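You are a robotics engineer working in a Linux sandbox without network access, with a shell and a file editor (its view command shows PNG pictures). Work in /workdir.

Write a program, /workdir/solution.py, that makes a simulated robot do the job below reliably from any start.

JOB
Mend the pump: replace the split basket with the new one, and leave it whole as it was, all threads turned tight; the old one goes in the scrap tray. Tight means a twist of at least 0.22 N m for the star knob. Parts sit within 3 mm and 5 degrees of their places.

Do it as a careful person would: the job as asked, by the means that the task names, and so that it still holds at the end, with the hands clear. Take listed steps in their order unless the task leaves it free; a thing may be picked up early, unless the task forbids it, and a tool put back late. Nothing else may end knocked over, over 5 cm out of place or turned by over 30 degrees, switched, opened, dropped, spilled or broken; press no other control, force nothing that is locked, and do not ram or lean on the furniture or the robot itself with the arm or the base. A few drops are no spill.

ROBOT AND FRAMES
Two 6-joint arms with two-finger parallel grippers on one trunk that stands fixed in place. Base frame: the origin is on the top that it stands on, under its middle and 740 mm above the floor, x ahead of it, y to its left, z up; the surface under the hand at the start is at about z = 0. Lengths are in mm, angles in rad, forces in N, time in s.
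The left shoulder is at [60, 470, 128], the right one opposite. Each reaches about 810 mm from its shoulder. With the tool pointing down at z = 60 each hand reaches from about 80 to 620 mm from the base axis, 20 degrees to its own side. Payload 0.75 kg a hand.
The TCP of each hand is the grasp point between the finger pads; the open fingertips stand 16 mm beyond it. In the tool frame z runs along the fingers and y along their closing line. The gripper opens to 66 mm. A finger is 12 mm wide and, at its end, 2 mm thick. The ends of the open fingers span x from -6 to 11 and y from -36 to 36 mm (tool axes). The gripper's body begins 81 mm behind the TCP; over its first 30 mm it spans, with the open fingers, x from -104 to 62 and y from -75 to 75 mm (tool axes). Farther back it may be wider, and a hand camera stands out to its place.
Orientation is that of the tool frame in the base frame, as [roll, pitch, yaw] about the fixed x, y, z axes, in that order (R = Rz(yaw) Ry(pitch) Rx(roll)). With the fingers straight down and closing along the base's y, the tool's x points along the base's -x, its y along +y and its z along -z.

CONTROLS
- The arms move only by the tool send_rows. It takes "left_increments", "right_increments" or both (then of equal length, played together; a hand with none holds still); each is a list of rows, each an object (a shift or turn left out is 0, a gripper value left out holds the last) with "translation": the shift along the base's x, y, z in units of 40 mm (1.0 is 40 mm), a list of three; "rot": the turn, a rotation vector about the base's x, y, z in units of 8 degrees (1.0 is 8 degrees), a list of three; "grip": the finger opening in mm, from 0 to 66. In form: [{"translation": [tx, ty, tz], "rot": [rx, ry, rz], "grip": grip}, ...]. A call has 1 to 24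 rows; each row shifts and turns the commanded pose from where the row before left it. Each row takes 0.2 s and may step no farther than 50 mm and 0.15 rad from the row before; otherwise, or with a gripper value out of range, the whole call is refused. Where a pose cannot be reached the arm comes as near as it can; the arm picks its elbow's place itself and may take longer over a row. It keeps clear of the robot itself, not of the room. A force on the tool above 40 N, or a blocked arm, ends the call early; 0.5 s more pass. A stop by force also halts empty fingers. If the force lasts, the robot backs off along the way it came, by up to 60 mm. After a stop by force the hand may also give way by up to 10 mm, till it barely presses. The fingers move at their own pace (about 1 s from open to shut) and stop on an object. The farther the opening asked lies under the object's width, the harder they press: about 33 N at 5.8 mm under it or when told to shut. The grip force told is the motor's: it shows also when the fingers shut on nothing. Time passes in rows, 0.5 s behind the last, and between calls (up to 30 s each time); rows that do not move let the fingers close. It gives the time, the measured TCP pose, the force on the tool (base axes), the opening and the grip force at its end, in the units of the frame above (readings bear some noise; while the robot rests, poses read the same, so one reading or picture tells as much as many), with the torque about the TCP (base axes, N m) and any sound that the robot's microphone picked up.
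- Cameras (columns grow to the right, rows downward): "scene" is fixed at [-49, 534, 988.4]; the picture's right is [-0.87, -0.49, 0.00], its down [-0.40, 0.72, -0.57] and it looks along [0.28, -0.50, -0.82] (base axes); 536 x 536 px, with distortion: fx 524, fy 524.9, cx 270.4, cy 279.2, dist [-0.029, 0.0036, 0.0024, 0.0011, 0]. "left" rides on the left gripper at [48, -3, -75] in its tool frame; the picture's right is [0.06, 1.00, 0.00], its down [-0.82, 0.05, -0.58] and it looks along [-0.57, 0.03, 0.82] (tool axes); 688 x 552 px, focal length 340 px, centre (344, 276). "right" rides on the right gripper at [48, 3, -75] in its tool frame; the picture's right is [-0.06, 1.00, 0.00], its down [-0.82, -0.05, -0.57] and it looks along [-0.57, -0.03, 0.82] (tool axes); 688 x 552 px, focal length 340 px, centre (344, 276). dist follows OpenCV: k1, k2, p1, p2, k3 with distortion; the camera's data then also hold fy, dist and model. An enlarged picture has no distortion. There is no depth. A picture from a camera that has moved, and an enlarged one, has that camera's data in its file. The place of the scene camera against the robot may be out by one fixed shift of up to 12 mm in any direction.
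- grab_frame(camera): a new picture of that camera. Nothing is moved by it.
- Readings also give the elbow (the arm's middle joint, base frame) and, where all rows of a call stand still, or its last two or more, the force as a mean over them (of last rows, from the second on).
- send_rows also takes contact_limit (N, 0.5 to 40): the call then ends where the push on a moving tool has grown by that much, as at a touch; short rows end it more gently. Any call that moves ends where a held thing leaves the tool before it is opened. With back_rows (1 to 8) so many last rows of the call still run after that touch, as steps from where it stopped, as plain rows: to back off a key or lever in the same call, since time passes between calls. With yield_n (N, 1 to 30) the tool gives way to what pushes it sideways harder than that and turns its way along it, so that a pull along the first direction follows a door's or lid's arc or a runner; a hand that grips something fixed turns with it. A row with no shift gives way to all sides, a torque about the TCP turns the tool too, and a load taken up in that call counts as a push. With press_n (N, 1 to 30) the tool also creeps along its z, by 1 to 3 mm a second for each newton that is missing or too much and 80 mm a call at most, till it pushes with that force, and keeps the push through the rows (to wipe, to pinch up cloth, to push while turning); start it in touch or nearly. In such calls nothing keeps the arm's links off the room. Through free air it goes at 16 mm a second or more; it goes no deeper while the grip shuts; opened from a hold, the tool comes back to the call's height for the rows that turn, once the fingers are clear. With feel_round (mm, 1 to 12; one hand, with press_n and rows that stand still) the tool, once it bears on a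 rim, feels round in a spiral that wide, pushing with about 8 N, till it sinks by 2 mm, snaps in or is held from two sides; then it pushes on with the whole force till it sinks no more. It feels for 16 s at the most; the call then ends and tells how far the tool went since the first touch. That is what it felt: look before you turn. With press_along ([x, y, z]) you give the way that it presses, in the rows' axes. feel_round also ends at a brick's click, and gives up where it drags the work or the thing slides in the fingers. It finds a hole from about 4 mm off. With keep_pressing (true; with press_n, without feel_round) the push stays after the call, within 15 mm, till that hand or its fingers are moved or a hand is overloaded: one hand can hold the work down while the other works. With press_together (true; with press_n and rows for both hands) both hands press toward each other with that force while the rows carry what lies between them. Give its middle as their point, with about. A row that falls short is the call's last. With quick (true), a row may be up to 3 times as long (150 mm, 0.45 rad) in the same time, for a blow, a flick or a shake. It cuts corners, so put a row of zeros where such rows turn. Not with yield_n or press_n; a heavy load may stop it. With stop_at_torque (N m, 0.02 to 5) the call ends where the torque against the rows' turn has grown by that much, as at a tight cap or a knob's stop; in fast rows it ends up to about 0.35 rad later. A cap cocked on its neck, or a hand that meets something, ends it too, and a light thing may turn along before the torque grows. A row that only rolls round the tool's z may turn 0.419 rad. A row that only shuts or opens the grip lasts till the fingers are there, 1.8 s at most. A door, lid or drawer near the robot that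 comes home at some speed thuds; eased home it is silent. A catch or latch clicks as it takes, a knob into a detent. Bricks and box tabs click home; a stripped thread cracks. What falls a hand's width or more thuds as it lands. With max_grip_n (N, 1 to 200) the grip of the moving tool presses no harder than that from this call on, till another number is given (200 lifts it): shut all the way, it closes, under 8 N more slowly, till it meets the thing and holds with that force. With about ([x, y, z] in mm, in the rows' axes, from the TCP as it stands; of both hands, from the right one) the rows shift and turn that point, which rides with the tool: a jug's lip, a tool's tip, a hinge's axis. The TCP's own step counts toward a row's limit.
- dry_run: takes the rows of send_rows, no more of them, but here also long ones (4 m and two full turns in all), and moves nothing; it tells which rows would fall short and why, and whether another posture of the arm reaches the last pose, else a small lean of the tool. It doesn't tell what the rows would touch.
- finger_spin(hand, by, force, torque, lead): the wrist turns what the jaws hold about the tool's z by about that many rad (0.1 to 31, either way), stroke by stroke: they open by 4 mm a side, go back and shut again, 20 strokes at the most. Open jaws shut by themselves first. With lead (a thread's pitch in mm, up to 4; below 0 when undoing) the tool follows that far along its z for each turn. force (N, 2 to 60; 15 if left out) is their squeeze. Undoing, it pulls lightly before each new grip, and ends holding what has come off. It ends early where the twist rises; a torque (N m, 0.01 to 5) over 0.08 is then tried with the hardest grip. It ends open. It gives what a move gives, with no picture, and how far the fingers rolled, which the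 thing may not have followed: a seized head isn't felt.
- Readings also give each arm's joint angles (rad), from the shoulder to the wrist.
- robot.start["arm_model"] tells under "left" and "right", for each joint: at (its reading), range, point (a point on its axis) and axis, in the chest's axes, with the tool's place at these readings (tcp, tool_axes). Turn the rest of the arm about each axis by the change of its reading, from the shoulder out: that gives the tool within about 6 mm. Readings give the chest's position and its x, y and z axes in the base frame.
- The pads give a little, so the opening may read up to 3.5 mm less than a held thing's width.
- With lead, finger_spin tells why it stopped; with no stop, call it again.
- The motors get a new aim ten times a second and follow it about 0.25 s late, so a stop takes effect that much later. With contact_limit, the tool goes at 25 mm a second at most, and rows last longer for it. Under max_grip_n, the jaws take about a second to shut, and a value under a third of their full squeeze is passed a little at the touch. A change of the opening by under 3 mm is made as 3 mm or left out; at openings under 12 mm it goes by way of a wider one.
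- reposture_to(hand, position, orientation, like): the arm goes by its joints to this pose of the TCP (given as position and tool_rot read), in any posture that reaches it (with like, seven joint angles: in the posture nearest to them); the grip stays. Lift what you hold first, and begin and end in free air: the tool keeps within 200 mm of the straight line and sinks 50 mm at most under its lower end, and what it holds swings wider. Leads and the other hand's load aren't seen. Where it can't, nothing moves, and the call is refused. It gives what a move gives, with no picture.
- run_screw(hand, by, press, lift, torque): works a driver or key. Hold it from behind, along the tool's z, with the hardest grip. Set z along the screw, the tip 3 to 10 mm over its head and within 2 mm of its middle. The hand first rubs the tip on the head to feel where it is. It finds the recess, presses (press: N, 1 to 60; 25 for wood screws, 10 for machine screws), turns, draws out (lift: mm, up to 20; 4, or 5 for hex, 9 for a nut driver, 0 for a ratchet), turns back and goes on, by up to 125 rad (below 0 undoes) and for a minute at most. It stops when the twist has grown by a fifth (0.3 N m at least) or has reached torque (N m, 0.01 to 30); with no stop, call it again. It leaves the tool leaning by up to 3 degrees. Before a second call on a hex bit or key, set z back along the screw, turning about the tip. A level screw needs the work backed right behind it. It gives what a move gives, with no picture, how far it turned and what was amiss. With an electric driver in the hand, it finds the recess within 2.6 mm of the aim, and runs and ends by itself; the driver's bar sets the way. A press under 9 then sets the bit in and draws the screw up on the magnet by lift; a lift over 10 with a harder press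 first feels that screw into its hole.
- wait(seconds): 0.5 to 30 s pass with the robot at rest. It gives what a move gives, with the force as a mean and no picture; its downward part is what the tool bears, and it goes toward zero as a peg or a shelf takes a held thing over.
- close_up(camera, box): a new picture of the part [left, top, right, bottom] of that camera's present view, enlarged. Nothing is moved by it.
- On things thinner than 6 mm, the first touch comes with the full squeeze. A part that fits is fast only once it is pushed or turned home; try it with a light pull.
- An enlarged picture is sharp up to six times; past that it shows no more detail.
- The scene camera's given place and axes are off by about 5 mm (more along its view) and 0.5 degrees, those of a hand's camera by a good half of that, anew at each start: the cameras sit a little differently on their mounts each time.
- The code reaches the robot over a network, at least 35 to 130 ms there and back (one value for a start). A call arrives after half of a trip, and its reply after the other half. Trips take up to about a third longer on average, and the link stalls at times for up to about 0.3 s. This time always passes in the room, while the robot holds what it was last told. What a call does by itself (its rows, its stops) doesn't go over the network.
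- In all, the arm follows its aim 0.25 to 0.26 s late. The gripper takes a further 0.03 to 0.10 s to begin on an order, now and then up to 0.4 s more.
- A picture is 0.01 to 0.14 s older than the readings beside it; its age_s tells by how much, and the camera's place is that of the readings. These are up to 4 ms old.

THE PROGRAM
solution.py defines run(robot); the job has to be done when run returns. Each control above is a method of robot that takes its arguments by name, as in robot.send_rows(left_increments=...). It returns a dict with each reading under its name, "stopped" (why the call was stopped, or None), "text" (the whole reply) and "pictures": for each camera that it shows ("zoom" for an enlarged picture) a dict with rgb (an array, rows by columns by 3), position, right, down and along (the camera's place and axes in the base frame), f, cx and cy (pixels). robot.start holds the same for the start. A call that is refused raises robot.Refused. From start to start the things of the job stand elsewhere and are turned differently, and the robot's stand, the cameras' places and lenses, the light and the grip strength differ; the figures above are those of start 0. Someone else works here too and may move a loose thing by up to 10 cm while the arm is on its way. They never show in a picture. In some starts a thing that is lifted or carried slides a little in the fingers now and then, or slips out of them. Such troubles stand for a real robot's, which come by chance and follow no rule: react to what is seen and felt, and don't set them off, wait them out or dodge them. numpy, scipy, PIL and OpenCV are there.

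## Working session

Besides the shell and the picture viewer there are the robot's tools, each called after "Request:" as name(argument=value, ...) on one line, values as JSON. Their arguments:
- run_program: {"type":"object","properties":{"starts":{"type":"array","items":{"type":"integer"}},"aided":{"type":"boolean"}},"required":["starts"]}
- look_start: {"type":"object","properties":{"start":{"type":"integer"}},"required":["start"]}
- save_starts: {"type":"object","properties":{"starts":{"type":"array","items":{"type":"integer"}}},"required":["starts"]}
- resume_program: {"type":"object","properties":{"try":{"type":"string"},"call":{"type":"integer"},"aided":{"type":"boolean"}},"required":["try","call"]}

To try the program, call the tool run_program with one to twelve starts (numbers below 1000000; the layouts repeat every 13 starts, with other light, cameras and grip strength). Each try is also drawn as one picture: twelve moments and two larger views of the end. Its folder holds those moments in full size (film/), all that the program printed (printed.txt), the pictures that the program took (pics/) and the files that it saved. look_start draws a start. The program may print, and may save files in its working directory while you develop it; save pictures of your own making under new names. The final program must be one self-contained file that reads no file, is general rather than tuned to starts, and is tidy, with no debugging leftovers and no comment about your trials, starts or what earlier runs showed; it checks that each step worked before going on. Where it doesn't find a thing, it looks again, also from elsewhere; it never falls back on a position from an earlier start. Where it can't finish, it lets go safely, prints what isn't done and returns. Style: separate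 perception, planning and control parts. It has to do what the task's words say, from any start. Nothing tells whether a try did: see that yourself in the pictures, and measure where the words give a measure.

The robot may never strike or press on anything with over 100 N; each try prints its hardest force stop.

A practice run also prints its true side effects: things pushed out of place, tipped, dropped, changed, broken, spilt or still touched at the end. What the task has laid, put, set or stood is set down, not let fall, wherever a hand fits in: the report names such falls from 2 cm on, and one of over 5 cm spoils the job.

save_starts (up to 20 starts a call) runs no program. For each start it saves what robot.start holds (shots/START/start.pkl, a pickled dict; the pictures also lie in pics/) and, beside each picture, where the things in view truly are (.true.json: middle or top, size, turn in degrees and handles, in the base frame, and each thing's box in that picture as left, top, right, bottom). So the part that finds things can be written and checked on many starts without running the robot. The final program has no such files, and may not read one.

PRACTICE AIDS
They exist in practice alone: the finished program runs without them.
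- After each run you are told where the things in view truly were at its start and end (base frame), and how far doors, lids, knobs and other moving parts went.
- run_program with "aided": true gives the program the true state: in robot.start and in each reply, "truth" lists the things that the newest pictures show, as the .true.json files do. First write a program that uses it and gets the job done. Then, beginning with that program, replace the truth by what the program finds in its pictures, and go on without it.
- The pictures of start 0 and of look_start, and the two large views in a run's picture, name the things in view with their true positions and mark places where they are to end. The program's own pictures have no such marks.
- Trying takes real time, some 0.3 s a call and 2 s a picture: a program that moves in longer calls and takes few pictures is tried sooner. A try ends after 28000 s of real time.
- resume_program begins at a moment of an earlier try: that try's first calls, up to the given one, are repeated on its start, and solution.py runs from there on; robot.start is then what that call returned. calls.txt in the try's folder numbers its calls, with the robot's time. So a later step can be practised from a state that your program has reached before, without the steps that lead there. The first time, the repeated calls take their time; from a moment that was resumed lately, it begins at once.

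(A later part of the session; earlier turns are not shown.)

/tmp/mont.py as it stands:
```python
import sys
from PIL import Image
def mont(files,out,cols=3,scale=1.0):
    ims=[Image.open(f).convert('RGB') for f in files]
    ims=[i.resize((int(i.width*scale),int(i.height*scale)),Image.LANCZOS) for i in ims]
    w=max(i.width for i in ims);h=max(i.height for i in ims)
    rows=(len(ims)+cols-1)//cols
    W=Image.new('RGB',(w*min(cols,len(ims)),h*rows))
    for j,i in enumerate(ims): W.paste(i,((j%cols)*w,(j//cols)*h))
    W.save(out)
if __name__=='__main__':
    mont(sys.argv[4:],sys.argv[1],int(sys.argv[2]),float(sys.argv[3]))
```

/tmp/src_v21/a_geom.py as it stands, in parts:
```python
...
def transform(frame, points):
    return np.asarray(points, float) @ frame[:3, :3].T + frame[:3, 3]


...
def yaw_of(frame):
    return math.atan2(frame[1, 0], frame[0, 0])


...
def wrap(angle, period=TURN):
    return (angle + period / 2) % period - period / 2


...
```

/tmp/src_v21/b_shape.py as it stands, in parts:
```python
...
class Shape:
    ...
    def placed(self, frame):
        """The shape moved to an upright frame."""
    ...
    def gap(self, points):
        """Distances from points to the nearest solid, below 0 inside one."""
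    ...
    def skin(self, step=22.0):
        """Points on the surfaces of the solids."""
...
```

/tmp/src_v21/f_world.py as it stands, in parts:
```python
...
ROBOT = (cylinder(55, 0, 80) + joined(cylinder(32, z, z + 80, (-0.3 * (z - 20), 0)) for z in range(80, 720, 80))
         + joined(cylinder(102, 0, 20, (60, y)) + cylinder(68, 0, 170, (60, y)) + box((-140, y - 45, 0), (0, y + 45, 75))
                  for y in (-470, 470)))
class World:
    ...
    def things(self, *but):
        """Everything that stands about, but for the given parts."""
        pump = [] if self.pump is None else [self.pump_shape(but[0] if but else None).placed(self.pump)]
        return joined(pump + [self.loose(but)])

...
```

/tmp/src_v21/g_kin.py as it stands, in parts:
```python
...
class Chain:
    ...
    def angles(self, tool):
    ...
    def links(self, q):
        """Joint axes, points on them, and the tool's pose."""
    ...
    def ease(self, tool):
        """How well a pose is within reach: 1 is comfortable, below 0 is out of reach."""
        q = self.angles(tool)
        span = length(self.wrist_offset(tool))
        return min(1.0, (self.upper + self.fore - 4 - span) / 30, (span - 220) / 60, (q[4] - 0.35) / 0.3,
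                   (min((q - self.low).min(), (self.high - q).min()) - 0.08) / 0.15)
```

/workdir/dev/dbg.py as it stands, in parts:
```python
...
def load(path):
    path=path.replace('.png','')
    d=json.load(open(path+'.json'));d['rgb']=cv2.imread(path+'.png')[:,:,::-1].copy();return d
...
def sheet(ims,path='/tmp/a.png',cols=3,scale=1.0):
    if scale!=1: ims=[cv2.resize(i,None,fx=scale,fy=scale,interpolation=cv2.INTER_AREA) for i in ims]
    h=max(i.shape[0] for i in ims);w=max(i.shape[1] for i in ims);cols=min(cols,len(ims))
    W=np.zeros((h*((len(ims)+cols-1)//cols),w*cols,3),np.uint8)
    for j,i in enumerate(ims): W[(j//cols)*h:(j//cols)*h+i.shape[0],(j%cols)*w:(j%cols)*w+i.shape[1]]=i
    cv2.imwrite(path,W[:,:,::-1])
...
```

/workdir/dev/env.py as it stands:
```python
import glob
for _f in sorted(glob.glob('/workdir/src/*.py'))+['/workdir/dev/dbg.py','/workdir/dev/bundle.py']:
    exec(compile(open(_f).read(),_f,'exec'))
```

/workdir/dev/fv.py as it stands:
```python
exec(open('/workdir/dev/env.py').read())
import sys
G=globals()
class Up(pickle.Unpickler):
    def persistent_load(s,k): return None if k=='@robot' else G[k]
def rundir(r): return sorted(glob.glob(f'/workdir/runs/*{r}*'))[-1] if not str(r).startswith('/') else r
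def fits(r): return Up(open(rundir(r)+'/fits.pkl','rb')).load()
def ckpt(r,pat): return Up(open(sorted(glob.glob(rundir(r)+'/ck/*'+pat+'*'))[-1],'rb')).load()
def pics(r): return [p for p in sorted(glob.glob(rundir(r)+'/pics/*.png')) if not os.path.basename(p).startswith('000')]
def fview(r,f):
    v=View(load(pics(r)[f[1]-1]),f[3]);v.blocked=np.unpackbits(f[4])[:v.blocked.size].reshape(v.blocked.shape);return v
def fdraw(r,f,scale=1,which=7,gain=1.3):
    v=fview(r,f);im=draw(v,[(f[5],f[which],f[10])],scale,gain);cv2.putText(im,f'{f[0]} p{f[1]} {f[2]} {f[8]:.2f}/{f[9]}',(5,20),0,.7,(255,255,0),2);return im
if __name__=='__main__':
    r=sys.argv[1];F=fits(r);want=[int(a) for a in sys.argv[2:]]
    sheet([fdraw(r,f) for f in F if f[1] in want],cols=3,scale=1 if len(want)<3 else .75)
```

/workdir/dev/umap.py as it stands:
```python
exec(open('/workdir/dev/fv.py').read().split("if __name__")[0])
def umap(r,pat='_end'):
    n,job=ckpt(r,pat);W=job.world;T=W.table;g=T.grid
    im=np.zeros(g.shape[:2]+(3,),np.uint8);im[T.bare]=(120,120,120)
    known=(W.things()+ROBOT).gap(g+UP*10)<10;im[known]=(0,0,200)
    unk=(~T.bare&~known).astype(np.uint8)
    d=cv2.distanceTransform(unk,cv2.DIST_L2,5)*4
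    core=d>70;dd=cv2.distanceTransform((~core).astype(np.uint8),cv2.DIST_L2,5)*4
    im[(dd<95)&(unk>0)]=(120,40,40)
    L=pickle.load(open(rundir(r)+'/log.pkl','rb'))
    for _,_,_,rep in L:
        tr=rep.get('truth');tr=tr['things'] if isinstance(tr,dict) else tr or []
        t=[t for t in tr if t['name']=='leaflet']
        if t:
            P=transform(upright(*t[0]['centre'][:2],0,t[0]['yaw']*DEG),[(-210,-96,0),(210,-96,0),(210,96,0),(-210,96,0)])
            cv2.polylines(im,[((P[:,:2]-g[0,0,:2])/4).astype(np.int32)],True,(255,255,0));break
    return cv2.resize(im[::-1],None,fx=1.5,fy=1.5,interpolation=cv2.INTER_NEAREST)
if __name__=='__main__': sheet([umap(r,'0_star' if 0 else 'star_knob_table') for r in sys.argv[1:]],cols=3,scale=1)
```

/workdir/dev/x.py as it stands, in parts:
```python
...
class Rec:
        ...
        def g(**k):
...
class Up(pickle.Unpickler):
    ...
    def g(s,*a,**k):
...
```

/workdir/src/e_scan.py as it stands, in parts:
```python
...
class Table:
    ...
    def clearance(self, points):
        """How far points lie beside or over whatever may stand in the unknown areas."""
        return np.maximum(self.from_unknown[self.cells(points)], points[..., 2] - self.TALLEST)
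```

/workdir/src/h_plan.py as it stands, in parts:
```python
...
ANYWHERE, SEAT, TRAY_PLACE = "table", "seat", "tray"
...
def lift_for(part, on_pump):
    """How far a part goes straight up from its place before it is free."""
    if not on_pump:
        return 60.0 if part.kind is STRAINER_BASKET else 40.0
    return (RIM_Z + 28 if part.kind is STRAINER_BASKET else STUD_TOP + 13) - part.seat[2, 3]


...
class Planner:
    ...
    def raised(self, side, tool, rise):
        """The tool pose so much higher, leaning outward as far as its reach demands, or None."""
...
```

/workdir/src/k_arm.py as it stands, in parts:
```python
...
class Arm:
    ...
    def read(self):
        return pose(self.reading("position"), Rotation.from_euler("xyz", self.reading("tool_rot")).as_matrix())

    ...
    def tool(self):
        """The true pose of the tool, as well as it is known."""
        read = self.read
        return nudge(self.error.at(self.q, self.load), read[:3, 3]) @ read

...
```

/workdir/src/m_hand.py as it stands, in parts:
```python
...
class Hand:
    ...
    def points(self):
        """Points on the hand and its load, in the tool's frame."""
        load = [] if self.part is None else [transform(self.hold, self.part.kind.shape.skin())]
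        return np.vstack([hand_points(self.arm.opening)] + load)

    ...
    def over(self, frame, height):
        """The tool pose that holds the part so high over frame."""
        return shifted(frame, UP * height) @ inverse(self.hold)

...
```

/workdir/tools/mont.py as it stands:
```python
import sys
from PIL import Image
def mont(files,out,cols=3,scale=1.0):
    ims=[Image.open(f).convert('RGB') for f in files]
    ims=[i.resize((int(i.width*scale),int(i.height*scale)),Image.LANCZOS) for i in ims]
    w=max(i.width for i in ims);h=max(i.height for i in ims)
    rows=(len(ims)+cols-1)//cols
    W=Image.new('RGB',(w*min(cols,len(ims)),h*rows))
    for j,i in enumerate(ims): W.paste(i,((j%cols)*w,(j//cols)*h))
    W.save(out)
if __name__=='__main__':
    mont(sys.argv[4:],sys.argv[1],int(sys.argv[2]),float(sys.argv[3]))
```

```bash
cd /workdir; cat > /tmp/t1.py <<'E'
exec(open('/workdir/dev/fv.py').read().split("if __name__")[0])
np.set_printoptions(precision=1,suppress=True,linewidth=200)
for r,pat in (('025_start29','0079'),('025_start34','0174')):
    n,job=ckpt(r,pat)
    h=job.scout.hand;w=job.world;pl=job.planner
    print(r,h.side,'tool',h.arm.tool[:3,3],'pump',w.pump[:3,3],math.degrees(yaw_of(w.pump)))
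    places=pl.places(h.side,h.part,h.hold,ANYWHERE)
    place=places[0][1];goal=h.over(place,lift_for(h.part,False))
    print('place',place[:3,3],'goal',goal[:3,3],goal[:3,2])
    obs=w.things()+ROBOT;pts=h.points()
    for name,t in (('start',h.arm.tool),('goal',goal)):
        q=h.arm.chain.angles(t);_,j,tool=h.arm.chain.links(q)
        c=transform(tool,pts);fa=np.linspace(j[2],j[3],7)
        print(name,'q',q,'ease',h.arm.chain.ease(t),'gap',obs.gap(c).min(),obs.gap(fa).min()-40,c[:,2].min()+8,'unk',w.table.clearance(c).min())
        for rise in (40,90,150,220):
            x=pl.raised(h.side,t,rise)
            if x is None: print(rise,None);continue
            q=h.arm.chain.angles(x);_,j,tool=h.arm.chain.links(q)
            c=transform(tool,pts);fa=np.linspace(j[2],j[3],7)
            print('  ',rise,'q',q,'gap',obs.gap(c).min(),obs.gap(fa).min()-40,'lean',math.degrees(math.acos(-x[2,2])))
E
python /tmp/t1.py
```

```text
025_start29 right tool [289.2 -44.6 271.1] pump [205.  -34.9   0. ] -97.16480153998404
place [  20. -120.    0.] goal [  19.9 -119.9   67.4] [ 0. -0. -1.]
start q [ 1.1  0.9  0.1 -0.   2.2  0. ] ease -0.3956012282157639 gap 11.095424354327747 118.18315431263528 251.05134794827669 unk 93.51318359375
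   40 q [ 1.1  0.6  0.5 -0.   1.8  0. ] gap 49.44683347995115 184.54276264537327 lean 10.72787514413945
   90 q [ 1.1  0.5  0.5 -0.   1.8  0. ] gap 99.0133275007436 197.85860698880643 lean 20.698422232129662
150 None
220 None
goal q [ 1.7  0.3  1.8 -0.   1.1  0.5] ease 1.0 gap 13.943675841934201 62.477242887939624 48.0000000000001 unk -28.0
   40 q [ 1.7  0.3  1.7 -0.   1.2  0.5] gap 11.538516653460361 71.4868499661271 lean 1.1975010717732244
   90 q [ 1.7  0.2  1.6 -0.   1.4  0.5] gap 13.328384344494172 77.52945150621812 lean 1.1975010717732244
   150 q [ 1.7  0.2  1.4 -0.   1.6  0.5] gap 34.80134335866926 87.96901311617678 lean 1.1975010717732244
   220 q [ 1.7  0.2  1.2 -0.   1.8  0.5] gap 47.99469215169749 104.25753182794432 lean 1.1975010717732244
025_start34 left tool [187.7   0.4 270.8] pump [269.    8.8   0. ] -89.06563084205443
place [-120.  120.    0.] goal [-119.8  119.7   64.7] [-0.   0.1 -1. ]
start q [-1.3  0.9  0.2 -0.   2.1  0. ] ease -0.017216001778418408 gap 13.321807946341238 160.11650153081987 253.86167541620955 unk 160.67596435546875
   40 q [-1.3  0.6  0.6 -0.   1.8  0. ] gap 51.496391384484994 195.52548232060892 lean 12.432990914933507
   90 q [-1.3  0.5  0.5 -0.   1.7  0. ] gap 101.39904755232124 198.83129633274476 lean 22.391411547683607
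150 None
220 None
goal q [-2.   0.5  1.6 -0.1  1.2  0. ] ease 1.0 gap 22.2982994047384 43.76071343046969 48.000000000000064 unk -4.0
   40 q [-2.   0.4  1.5 -0.1  1.3  0. ] gap 22.2982994047384 37.376024774211956 lean 4.5141347462377475
   90 q [-2.   0.4  1.4 -0.1  1.4  0. ] gap 17.562463931745768 35.66263625677176 lean 4.5141347462377475
   150 q [-2.   0.4  1.2 -0.1  1.6  0. ] gap 7.641823356806057 32.56549965253646 lean 4.5141347462377475
   220 q [-2.   0.4  0.9 -0.1  1.9  0. ] gap -11.400292887976434 32.66529193038568 lean 4.5141347462377475
```

```bash
cd /workdir; cat > /tmp/t2.py <<'E'
exec(open('/workdir/dev/umap.py').read().split("if __name__=='__main__': sheet")[0])
ims=[]
for r in ['025_start%d'%s for s in (26,27,28,29,30,31,32,33,34,35,36,38)]:
    im=umap(r,'star_knob_table').copy()
    n,job=ckpt(r,'star_knob_table');W=job.world;g=W.table.grid
    def px(p): return (int((p[0]-g[0,0,0])/4*1.5), int(im.shape[0]-(p[1]-g[0,0,1])/4*1.5))
    for p in W.parts:
        if p.berth is not None:
            for s in p.kind.shape.placed(p.berth).skin(8): cv2.circle(im,px(s),1,(0,255,0),-1)
    cv2.putText(im,r,(5,20),0,.6,(255,255,255),1)
    ims.append(im)
sheet(ims,cols=4,scale=0.9)
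E
python /tmp/t2.py
```

```text
(no output)
```

View /tmp/a.png

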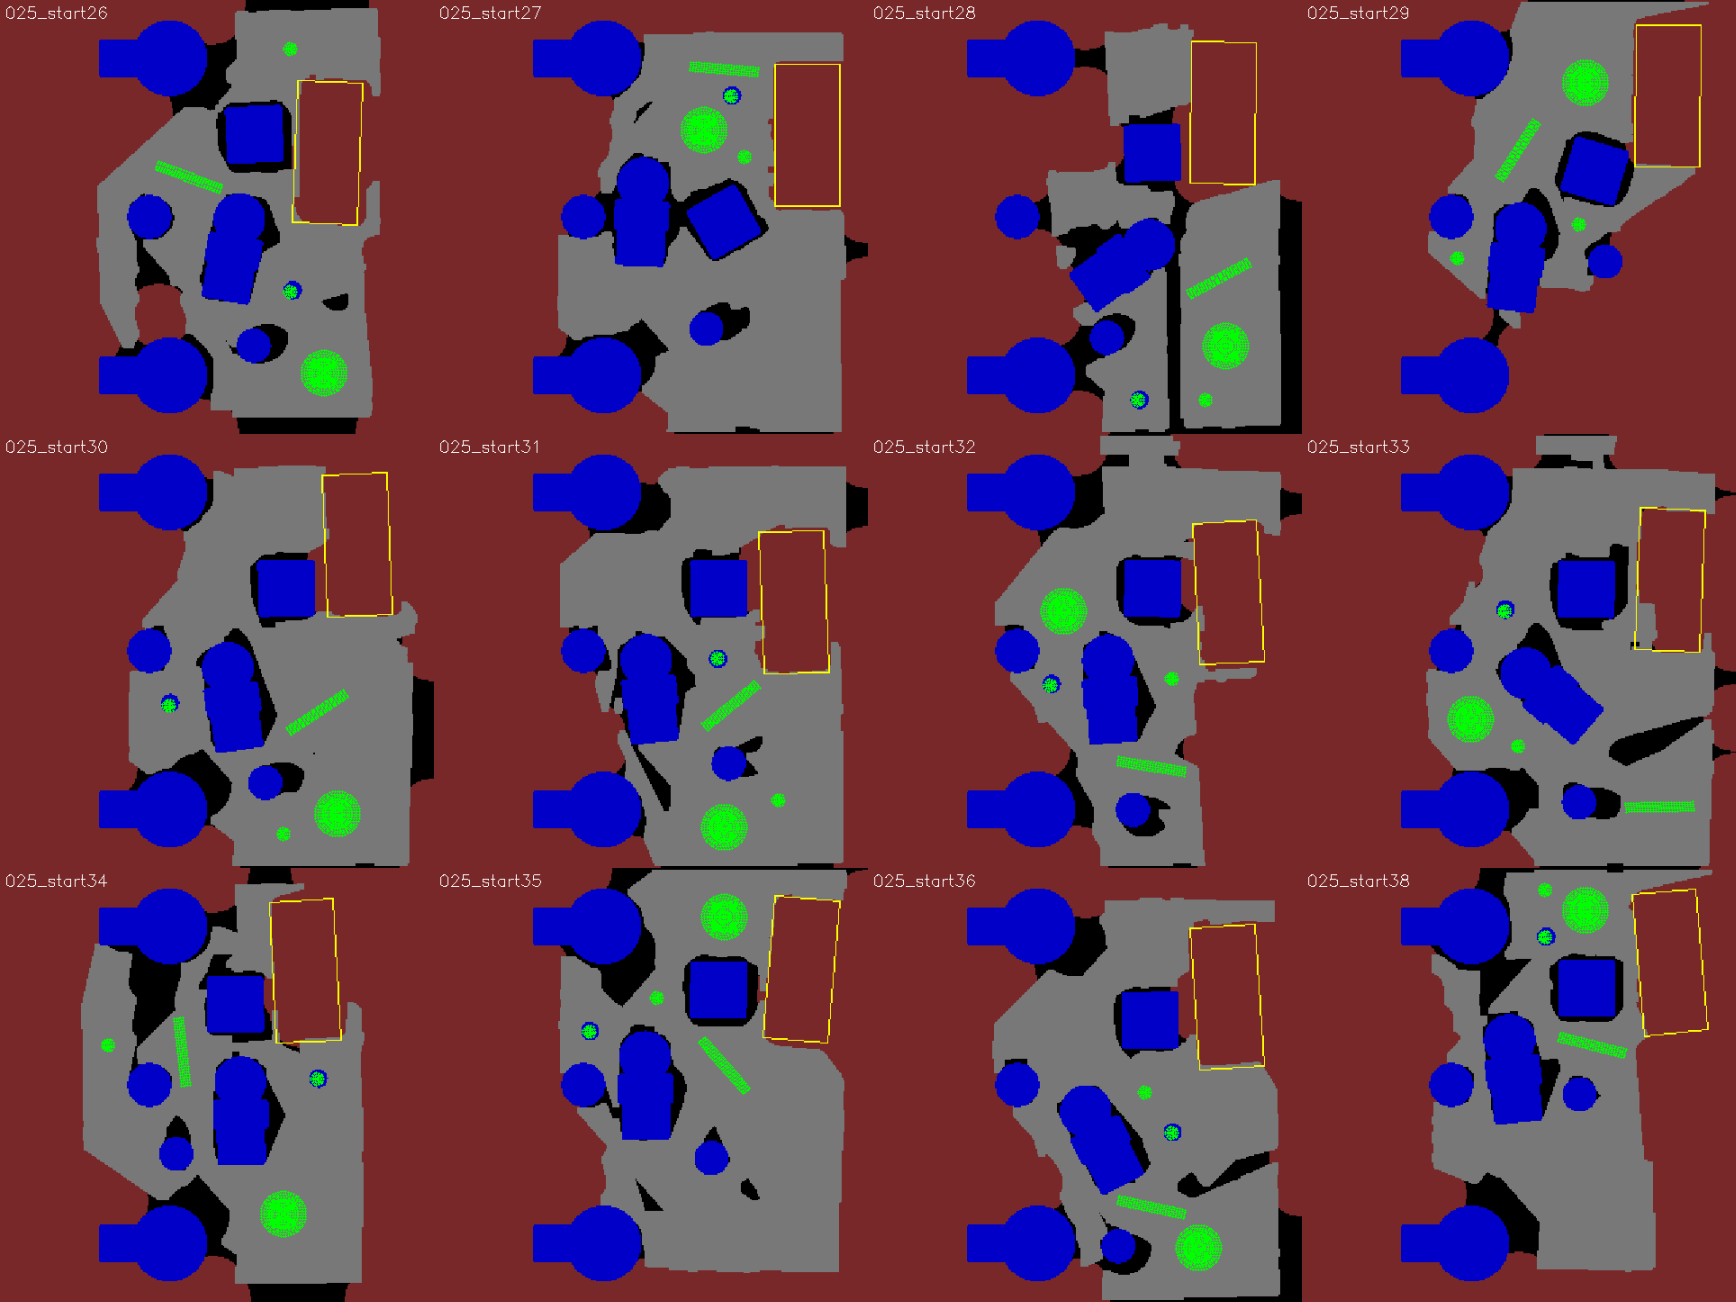

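```bash
cd /workdir; cat dev/tmap.py; sed -n '1,40p' runs/025_start29/notes.txt | cut -c1-200; ls runs/025_start29/pics | grep png | head -30; cat > /tmp/t3.py <<'E'
exec(open('/workdir/dev/fv.py').read().split("if __name__")[0])
np.set_printoptions(precision=3,suppress=True,linewidth=200)
D=Up(open('/workdir/runs/025_start29/drives.pkl','rb')).load()
for d in D:
    if 73<=d['n']<=81: print(d['n'],'q0',d['q0'],'due',d['due'],'q',d['q'],'lastaim',d['aims'][-1])
L=pickle.load(open('/workdir/runs/025_start29/log.pkl','rb'))
for n,name,k,r in L:
    if 74<=n<=79: print(n,name,r['right_position'],r['right_tool_rot'],r['right_joint angles'])
E
python /tmp/t3.py
```

```text
exec(open('/workdir/dev/fv.py').read().split("if __name__")[0])
def tmap(job):
    w=job.world;T=w.table;im=np.zeros(T.bare.shape+(3,),np.uint8);im[T.bare]=(120,120,120)
    im[(w.things()+ROBOT).gap(T.grid+UP*10)<0]=(200,60,60)
    for p in w.parts:
        if p.berth is not None: im[p.kind.shape.placed(p.berth).gap(T.grid+UP*10)<0]=(60,200,60)
    return cv2.resize(np.ascontiguousarray(im[::-1,::-1].transpose(1,0,2)),None,fx=2,fy=2,interpolation=0)
if __name__=='__main__':
    r=sys.argv[1];n,job=ckpt(r,sys.argv[2] if len(sys.argv)>2 else 'end')
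    sc=[p for p in pics(r) if 'scene' in p]
    sheet([tmap(job),load(sc[-1])['rgb']],cols=2)
    for p in job.world.parts: print(p.name,None if p.berth is None else p.berth[:2,3])
   1    WATCH star knob [126. -27. 237.] -> [292. -49. 237.] -98.0 0
   2   swept right 1 p [ 298.1 -470.   346.7] [-1.8 -0.1  1.7  0.1 -0.5 -0.2] F [-0.5, -0.3, 0.7] tw 0.03 w 66.1 0.1
   4   swept left 1 p [282.9 388.6 346.8] [-2.5  0.6  1.8 -0.1 -0.2 -0.1] F [0.4, 0.4, -0.3] tw -0.03 w 66.1 0.1
   5  calibrate left True [ 45.2  -3.1 -76.3]
   6   swept left 1 p [301.  469.6 344.5] [ 1.1 -0.5 -0.5  0.1  0.3 -0. ] F [0.7, -0.6, -0.1] tw 0.05 w 66.1 0.0
   7   swept right 1 p [ 287.3 -388.6  343.3] [ 1.9 -0.8 -1.7 -0.3  0.3  0. ] F [1.6, 0.5, -0.2] tw 0.04 w 66.1 0.1
   8  calibrate right True [ 53.2   2.6 -78.4]
   8  # find pump
   9    swept right 1 p [ 297.6 -470.1  346.9] [-2.3 -0.2  1.9  0.1 -0.6 -0.2] F [-0.6, -1.1, 1.3] tw -0.00 w 66.1 0.0
  11   swept right 1 p [ 180.3 -108.   391.1] [-1.9  1.3 -0.   0.1  0.   0.1] F [-0.1, -0.9, 0.5] tw 0.02 w 66.1 0.0
  12    match right (25.0, 6.0) 0.84/385 [20.9 -6.7 -2.  -0.9 -2.5  0.1] pic 4
  12   ->  [204.8 -34.1   0.  -97.    0. ] err [-7.   0.3  2.4  0.9  2.3  0.3]
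  12  pump [204.8 -34.1   0.  -97.    0. ] true [([209.0, -38.0, 184.0], -98.0, 0)] [([199.0, -110.0, 117.0], -98.0, 0)]
  12  # find pump
  13    swept right 1 p [ 300.2 -469.5  345.2] [ 0.3  0.4  0.2 -0.1  0.1 -0.1] F [1.3, -0.9, 0.5] tw 0.03 w 66.1 0.0
  14   swept left 1 p [183.2  42.4 359.1] [ 0.1  1.2  0.2 -0.   0.  -0.2] F [-1.9, 4.6, -4.5] tw -0.01 w 66.1 0.0
  15    match left (1.5, 0.5) 0.83/401 [ -6.4 -17.2   6.2  -2.    1.4  -0.8] pic 5
  15   ->  [205.  -34.1   0.  -97.2   0. ] err [-2.7  4.7 -3.5  2.  -1.3  0.6]
  15  pump [205.  -34.1   0.  -97.2   0. ] true [([209.0, -38.0, 184.0], -98.0, 0)] [([199.0, -110.0, 117.0], -98.0, 0)]
  16   swept left 1 p [300.5 469.9 344.7] [ 0.6 -0.2 -0.3 -0.1 -0.  -0.1] F [0.4, -0.3, 0.9] tw 0.04 w 66.1 0.0
  17  # find new basket
  19   swept right 1 p [ 377.7 -198.8  352.7] [-0.5 -0.5  1.   0.1 -0.1  0. ] F [-1.2, -0.4, -1.6] tw -0.02 w 66.1 0.0
  20    match right (25.0, 6.0) 0.92/157 [ 2.9  1.6  1.9  0.2 -0.1 -0.5] pic 8
  20   ->  [ 456.3 -132.7    0.    79.     0. ] err [-5.5  4.5  1.5  1.9  1.7  0.2]
  20  new basket believed [ 456.3 -132.7   63.    79.     0. ] true [([459.0, -138.0, 64.0], 78.0, 0)]
  20  # find scrap tray
  21    swept right 1 p [ 300.1 -469.4  344.3] [ 0.2  0.5 -0.7  0.1  0.1 -0. ] F [1.5, -0.5, 1.6] tw 0.03 w 66.1 0.1
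  23   swept left 1 p [371.7 191.3 324.7] [-1.3  2.8  3.2 -0.3 -0.1 -0.1] F [-4.6, 3.3, -4.6] tw 0.01 w 66.1 0.0
  24    match left (25.0, 6.0) 0.97/80 [-4.1 -1.1 -2.5  0.3  0.1  1.2] pic 10
  24   ->  [425.2 136.1   0.   73.4   0. ] err [-5.7  4.3 -1.3  2.3 -0.2  0.4]
  24  scrap tray believed [425.2 136.1  17.5  73.4   0. ] true [([431.0, 130.0, 4.0], 73.0, None), ([431.0, 130.0, 18.0], 73.0, 0)]
  25   swept left 1 p [230.9 301.4 345. ] [ 1.3  1.   0.  -0.2 -0.4  0. ] F [0.4, 0.2, 0.3] tw -0.01 w 66.1 0.0
  28   swept left 1 p [300.9 469.7 342.2] [ 1.  -0.4 -2.8 -0.1  0.5  0.3] F [1.2, 0.6, 1.3] tw -0.01 w 66.1 0.1
  31   swept right 1 p [ 230.  -298.6  345.1] [ 0.4  1.6  0.1 -0.   0.1  0.1] F [0.8, 2.1, 2.9] tw -0.01 w 66.1 0.0
  34   swept right 1 p [ 298.7 -468.9  343.9] [-1.2  1.  -1.1  0.   0.2  0.2] F [-0.8, 0.2, -0.8] tw -0.02 w 66.1 0.0
  36  ===== star knob table t 67.6 real 101
  37    plan right tilt 2 cost 20 None
  37    # find pump
  38     swept right 1 p [188.8 -83.4 371.6] [-0.5 -2.2  1.5 -0.1  0.1  0.1] F [-2.1, -4.0, -5.6] tw -0.01 w 66.1 0.0
  39      match right (1.5, 0.5) 0.87/370 [-0.1 -0.8 -0.2 -0.2 -0.1  0.3] pic 20
000_left.png
000_right.png
000_scene.png
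006_left.png
010_right.png
012_scene.png
015_right.png
019_left.png
022_scene.png
023_scene.png
025_right.png
028_scene.png
030_left.png
033_scene.png
034_left.png
036_scene.png
037_left.png
039_scene.png
040_right.png
042_scene.png
043_right.png
044_scene.png
047_right.png
051_right.png
068_right.png
077_right.png
086_right.png
098_right.png
101_right.png
103_right.png
73 q0 [ 1.092  0.735  0.506 -0.07   1.932  2.455] due [ 1.092  0.735  0.502 -0.068  1.933  2.483] q [ 1.092  0.735  0.497 -0.07   1.936  2.484] lastaim [ 1.092  0.713  0.492 -0.068  1.935  2.483]
76 q0 [ 1.093  0.733  0.5   -0.069  1.931 -0.006] due [ 1.093  0.839  0.211 -0.07   2.114 -0.005] q [ 1.093  0.837  0.206 -0.073  2.116 -0.005] lastaim [ 1.092  0.815  0.202 -0.07   2.116 -0.006]
78 q0 [ 1.092  0.835  0.21  -0.072  2.114 -0.005] due [ 1.092  0.906  0.004 -0.075  2.248 -0.009] q [ 1.092  0.894  0.16  -0.072  2.164 -0.007] lastaim [ 1.092  0.883  0.12  -0.075  2.184 -0.01 ]
74 send_rows [293.5, -46.9, 255.6] [-3.077, -0.021, -2.073] [1.093, 0.539, 0.0, 0.693, -0.068, 1.934, 0.0]
75 send_rows [293.5, -46.9, 255.6] [-3.077, -0.022, -2.067] [1.093, 0.538, 0.0, 0.693, -0.068, 1.934, -0.007]
76 send_rows [293.1, -47.0, 284.7] [-3.079, -0.016, -2.082] [1.093, 0.644, 0.0, 0.396, -0.073, 2.119, -0.005]
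77 send_rows [293.1, -47.1, 284.6] [-3.079, -0.016, -2.082] [1.093, 0.642, 0.0, 0.398, -0.073, 2.117, -0.005]
78 send_rows [293.7, -46.0, 268.8] [-3.079, -0.076, -2.084] [1.091, 0.703, 0.0, 0.347, -0.072, 2.169, -0.007]Traceback (most recent call last):
  File "/tmp/t3.py", line 8, in <module>
    if 74<=n<=79: print(n,name,r['right_position'],r['right_tool_rot'],r['right_joint angles'])
                               ~^^^^^^^^^^^^^^^^^^
KeyError: 'right_position'
```

```bash
cd /workdir; python tools/mont.py /tmp/a.png 4 0.65 runs/025_start29/pics/0{33_scene,34_left,36_scene,37_left,39_scene,40_right,42_scene,43_right}.png
```

```text
(no output)
```

View /tmp/a.png

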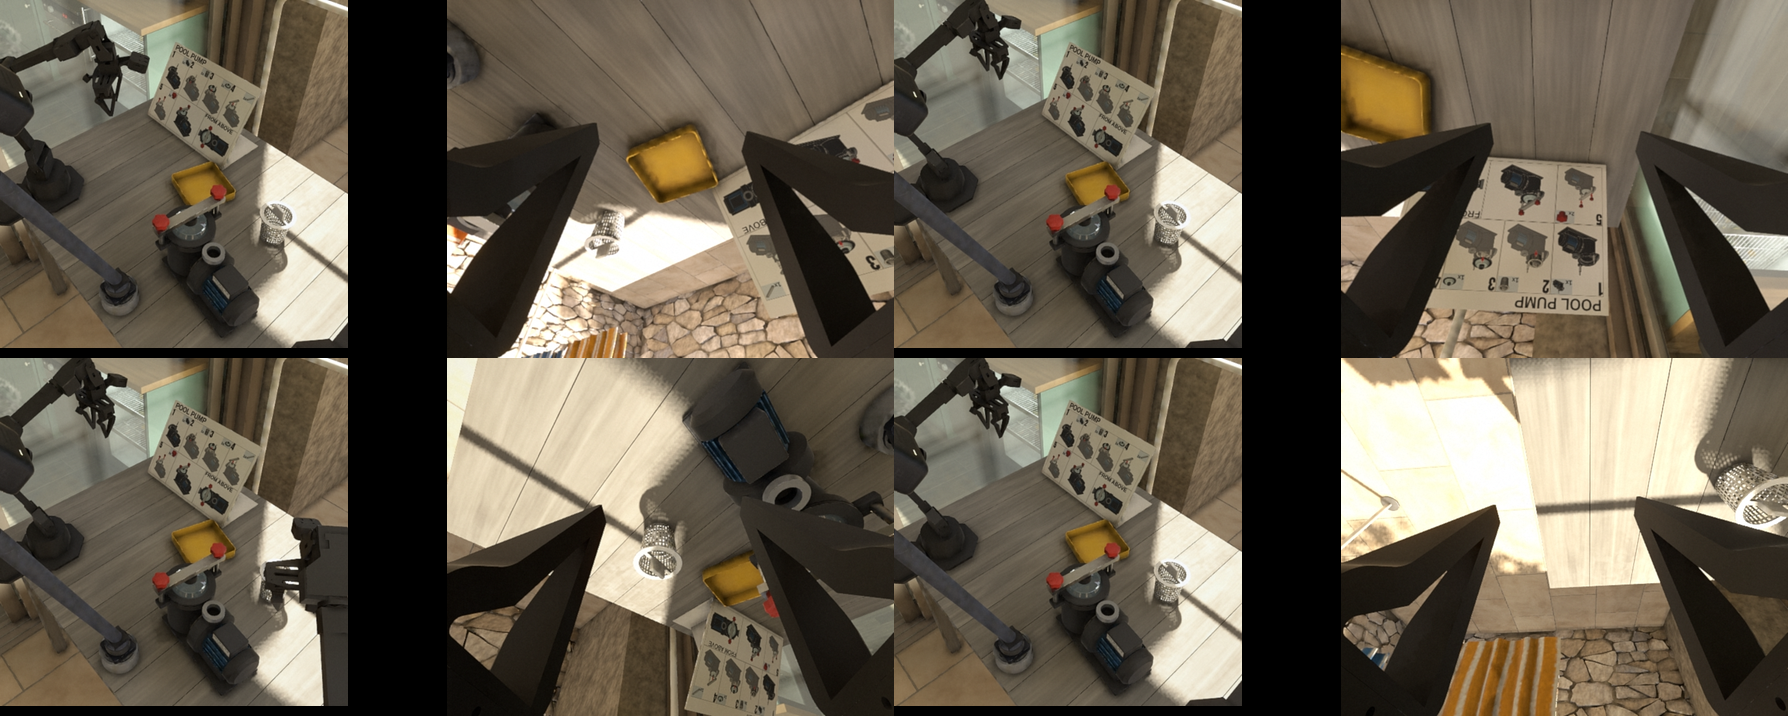

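```bash
cd /workdir; cat > /tmp/t4.py <<'E'
exec(open('/workdir/dev/fv.py').read().split("if __name__")[0])
import sys
for s in (26,27,28,30,31,32,33,35,36,38):
    r='025_start%d'%s
    L=pickle.load(open(rundir(r)+'/log.pkl','rb'));last={};out=[]
    first=None
    for n,name,k,rep in L:
        tr=rep.get('truth');tr=tr['things'] if isinstance(tr,dict) else tr or []
        d={t['name']:t for t in tr if 'centre' in t}
        if 'pool pump' in d and 'split basket' in d and first is None and d['split basket']['centre'][2]>100: first=(d['split basket']['yaw']-d['pool pump']['yaw'])
        if 'pool pump' in d and 'new basket' in d and abs(d['new basket']['centre'][2]-117)<3:
            x=(round(wrap(d['new basket']['yaw']-d['pool pump']['yaw'],180)),d['pool pump']['yaw'])
            if not out or out[-1][1]!=x: out.append((n,x))
    print(s,'old',first,out)
E
python /tmp/t4.py; for s in 32 33; do awk '/===== new basket/,/===== strainer lid seat/' runs/025_start$s/notes.txt | tail -22 | cut -c1-190; done
```

```text
26 old 0.0 [(327, (0, -102.0)), (455, (0, -103.0)), (504, (1, -104.0)), (660, (0, -104.0))]
27 old 0.0 [(278, (-22, -92.0)), (321, (0, -92.0)), (431, (1, -93.0)), (438, (0, -93.0)), (448, (1, -93.0)), (516, (0, -92.0)), (537, (1, -93.0)), (541, (0, -92.0)), (546, (1, -93.0))]
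28 old 0.0 [(386, (0, -146.0)), (388, (1, -146.0)), (502, (0, -146.0))]
30 old 0.0 [(302, (0, -82.0))]
31 old 0.0 [(343, (0, -83.0))]
32 old 0.0 [(345, (0, -84.0)), (444, (-4, -84.0))]
33 old 0.0 [(321, (0, -39.0)), (577, (-5, -39.0))]
35 old 0.0 [(264, (0, -88.0)), (478, (0, -89.0))]
36 old 0.0 [(274, (-1, -63.0)), (275, (0, -63.0)), (526, (1, -63.0))]
38 old 0.0 [(284, (0, -83.0))]
 332     swept right 2 p [264.4 -31.9 312.4] [-3.7 -2.1  0.1 -0.2  0.1  0.1] F [-1.6, -2.1, -2.0] tw -0.02 w 8.0 27.5
 333    # fit_on right
 334      fit part 0.88/83 [ 0.   3.5 -6.   1.7 -0.   0.1] pic 76
 334     held new basket [264.5 -30.6 250.1 -85.7   1.4] true [([261.0, -31.0, 252.0], 96.0, 1)] hold [ 37.9  -0.  119.4]
 334      match right (1.5, 0.5) 0.88/108 [-1.5  0.  -0.4  0.   0.1  0.1] pic 76
 334     ->  [267.5 -30.1   0.  -85.8   0. ] err [-0.7  2.6  0.2  1.4  0.6  0.9]
 335     settled p [265.6 -31.6 312.5] [-1.8 -1.8 -0.2 -0.4  0.3 -0.2] F [2.0, 3.6, 2.0] tw 0.02 w 8.0 28.1
 337      fit part 0.92/83 [ 0.1  0.5 -0.   0.3 -0.1  0.1] pic 77
 337     held new basket [264.3 -30.3 132.1 -85.7   0.4] true [([261.0, -32.0, 133.0], 96.0, 1)] hold [ 37.5  -0.1 119.6]
 337      match right (1.5, 0.5) 0.92/63 [ 0.1  0.4  0.2  0.1 -0.   0.2] pic 77
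 337     ->  [267.5 -29.9   0.  -85.7   0. ] err [0.4 2.4 0.  1.5 0.8 0. ]
 339     settled p [267.1 -29.3 197.4] [-0.3  0.2  0.1  0.1 -0.3 -0. ] F [2.1, 2.9, 1.0] tw -0.03 w 8.0 28.5
 347     lowered -1.0 p [266.7 -29.1 177.3] [-0.7  0.4 -1.   0.3 -0.   0. ] F [0.2, 1.0, 2.6] tw 0.01 w 8.0 27.9
 350      WATCH new basket [ 280. -416.   64.] -> [264. -30. 117.] 96.0 0
 351     swept right 1 p [257.9 -42.6 288.1] [-3.6  0.1  2.7  0.3  0.1  0.2] F [1.1, 4.4, 3.4] tw 0.00 w 25.1 0.0
 352      match right (1.5, 0.5) 1.00/142 [ 0.5  0.3 -0.2  0.1 -0.1 -0.2] pic 78
 352     ->  [267.7 -29.9   0.  -85.8   0. ] err [-1.1  2.9 -1.6  1.2  1.1  1.1]
 352     fit part 0.90/153 [ 0.1  1.8 -1.5  0.4 -0.1  0.5] pic 78
 352    on pump True
 352   seated True [-1.8  0.3 53.   0.5  0. ]
 352   new basket believed [267.8 -28.1 116.  -85.2   0. ] true [([264.0, -30.0, 117.0], 96.0, 0)]
 352  ===== strainer lid seat t 808.8 real 818
 309     swept right 3 p [223.2 -69.7 313.9] [-0.4 -0.6  0.3  0.  -0.1  0.3] F [-1.2, -2.1, -2.6] tw -0.01 w 8.0 28.8
 310    # fit_on right
 311      fit part 0.74/93 [ 0.4 -0.3 -0.1 -0.1 -0.3 -0.2] pic 69
 311     held new basket [221.2 -67.8 256.2 -40.3   0.3] true [([221.0, -66.0, 258.0], -39.0, 0)] hold [  1.4  -0.4 120.7]
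 311      match right (1.5, 0.5) 0.85/52 [-0.5 -0.6 -0.3 -0.   0.2  0. ] pic 69
 311     ->  [221.5 -67.2   0.  -40.4   0. ] err [ 4.5 -6.  -2.  -2.2 -0.8  0.1]
 311     settled p [223.2 -69.5 314.1] [-0.6 -0.2  0.  -0.1 -0.3  0.1] F [-1.2, -2.1, -2.6] tw -0.01 w 8.0 28.8
 313      fit part 0.82/94 [-0.1  0.2  0.2  0.1  0.  -0.1] pic 70
 313     held new basket [222.6 -67.5 138.1 -40.4   0.1] true [([223.0, -66.0, 140.0], -39.0, 0)] hold [  1.6  -0.3 120.5]
 313      match right (1.5, 0.5) 0.94/100 [-0.7  0.2 -0.2  0.   0.1 -0.1] pic 70
 313     ->  [221.3 -67.2   0.  -40.5   0. ] err [ 5.  -6.9 -2.  -2.3 -1.   0.8]
 314     settled p [222.6 -69.  193.5] [-1.   0.3  1.   0.1 -0.1  0.2] F [0.0, 0.1, 0.2] tw 0.00 w 8.0 29.5
 323     lowered -0.7 p [224.5 -68.9 172.8] [ 0.9  0.4 -0.7  0.5 -0.3 -0.1] F [0.2, 2.4, 7.2] tw -0.01 w 8.0 29.0
 326      WATCH new basket [ 382. -446.   64.] -> [223. -66. 117.] -39.0 0
 327     swept right 1 p [219.5 -69.7 285.3] [-0.4  1.  -0.8 -0.1 -0.   0.3] F [1.7, 4.1, 3.2] tw -0.02 w 25.0 0.1
 328      match right (1.5, 0.5) 0.96/181 [ 0.4  0.2 -0.5  0.  -0.  -0.1] pic 71
 328     ->  [221.5 -67.    0.  -40.6   0. ] err [ 4.8 -6.4 -2.  -2.3 -0.9  0.3]
 328     fit part 0.88/153 [ 0.2  0.8 -1.7  0.2  0.4  0.1] pic 71
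 328    on pump True
 328   seated True [-0.4  0.7 53.   0.1  0. ]
 328   new basket believed [221.6 -66.3 116.  -40.5   0. ] true [([223.0, -66.0, 117.0], -39.0, 0)]
 328  ===== strainer lid seat t 754.2 real 767
```

```bash
cd /workdir; for r in runs/025_* runs/021_*; do echo "== $r"; grep -B1 " held " $r/notes.txt | grep -v "^--" | paste - - | python -c "
import sys,re
for l in sys.stdin:
    m=re.search(r'fit part (\S+) \[([^\]]*)\].*held (\w+ \w+)',l)
    if not m: continue
    d=[float(x) for x in m.group(2).split()]
    if max(map(abs,d[:3]))>2.5 or max(map(abs,d[3:5]))>3 or float(m.group(1).split('/')[0])<.6: print('  ',l.split()[0],m.group(3),m.group(1),d)
"; done
```

```text
== runs/025_start26
   193 star knob 0.90/60 [0.2, -1.4, 0.5, -5.7, -1.1, -3.9]
   333 new basket 0.92/86 [-0.1, -1.2, -4.8, -0.6, -0.0, 0.1]
   341 new basket 0.93/86 [1.1, 5.2, 0.3, 2.7, -0.6, 0.0]
   446 star knob 0.87/63 [-0.1, 0.1, -5.5, 1.1, -0.5, 0.4]
== runs/025_start27
== runs/025_start28
   373 new basket 0.75/83 [-0.1, 2.6, -0.4, 1.5, 0.1, -0.5]
== runs/025_start29
== runs/025_start30
== runs/025_start31
== runs/025_start32
   139 star knob 0.92/60 [-0.2, -0.4, 2.9, 0.9, -0.6, 0.2]
   193 star knob 1.00/61 [0.5, 1.2, -0.3, 3.9, -1.5, -0.5]
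   334 new basket 0.88/83 [0.0, 3.5, -6.0, 1.7, -0.0, 0.1]
== runs/025_start33
   126 star knob 0.95/61 [-0.1, -0.0, 5.0, 0.3, -0.1, 2.9]
== runs/025_start34
== runs/025_start35
== runs/025_start36
== runs/025_start38
== runs/021_start15
   82 star knob 0.95/60 [1.2, -0.1, 1.2, 0.9, -5.6, 1.0]
   278 clamp bar 0.94/69 [0.3, 0.7, -3.5, -0.2, 0.2, -0.1]
== runs/021_start21
   182 star knob 0.79/62 [-1.3, -1.0, 1.3, -4.3, 3.5, -6.4]
   341 split basket 0.82/89 [0.6, -0.5, -2.6, -0.3, -0.3, 0.2]
   449 clamp bar 0.96/71 [-0.2, -0.1, -2.9, 0.1, 0.4, 0.0]
   497 clamp bar 0.96/69 [-0.3, -0.0, -3.4, 0.1, 0.0, 0.0]
   548 star knob 0.56/61 [1.0, 0.8, 3.6, 1.9, -3.7, -0.0]
   552 star knob 0.90/58 [1.6, 0.5, -0.5, 1.8, -4.6, 0.9]
   563 star knob 0.54/61 [0.6, 1.9, 4.3, 2.8, -2.9, -0.3]
   567 star knob 0.93/58 [1.3, 1.2, -0.0, 2.5, -4.8, 1.9]
   581 star knob 0.44/63 [0.2, 0.1, 2.6, -2.5, -1.8, -3.1]
== runs/021_start24
   77 star knob 0.99/69 [0.2, -0.3, -7.0, 0.2, -0.1, 0.5]
```

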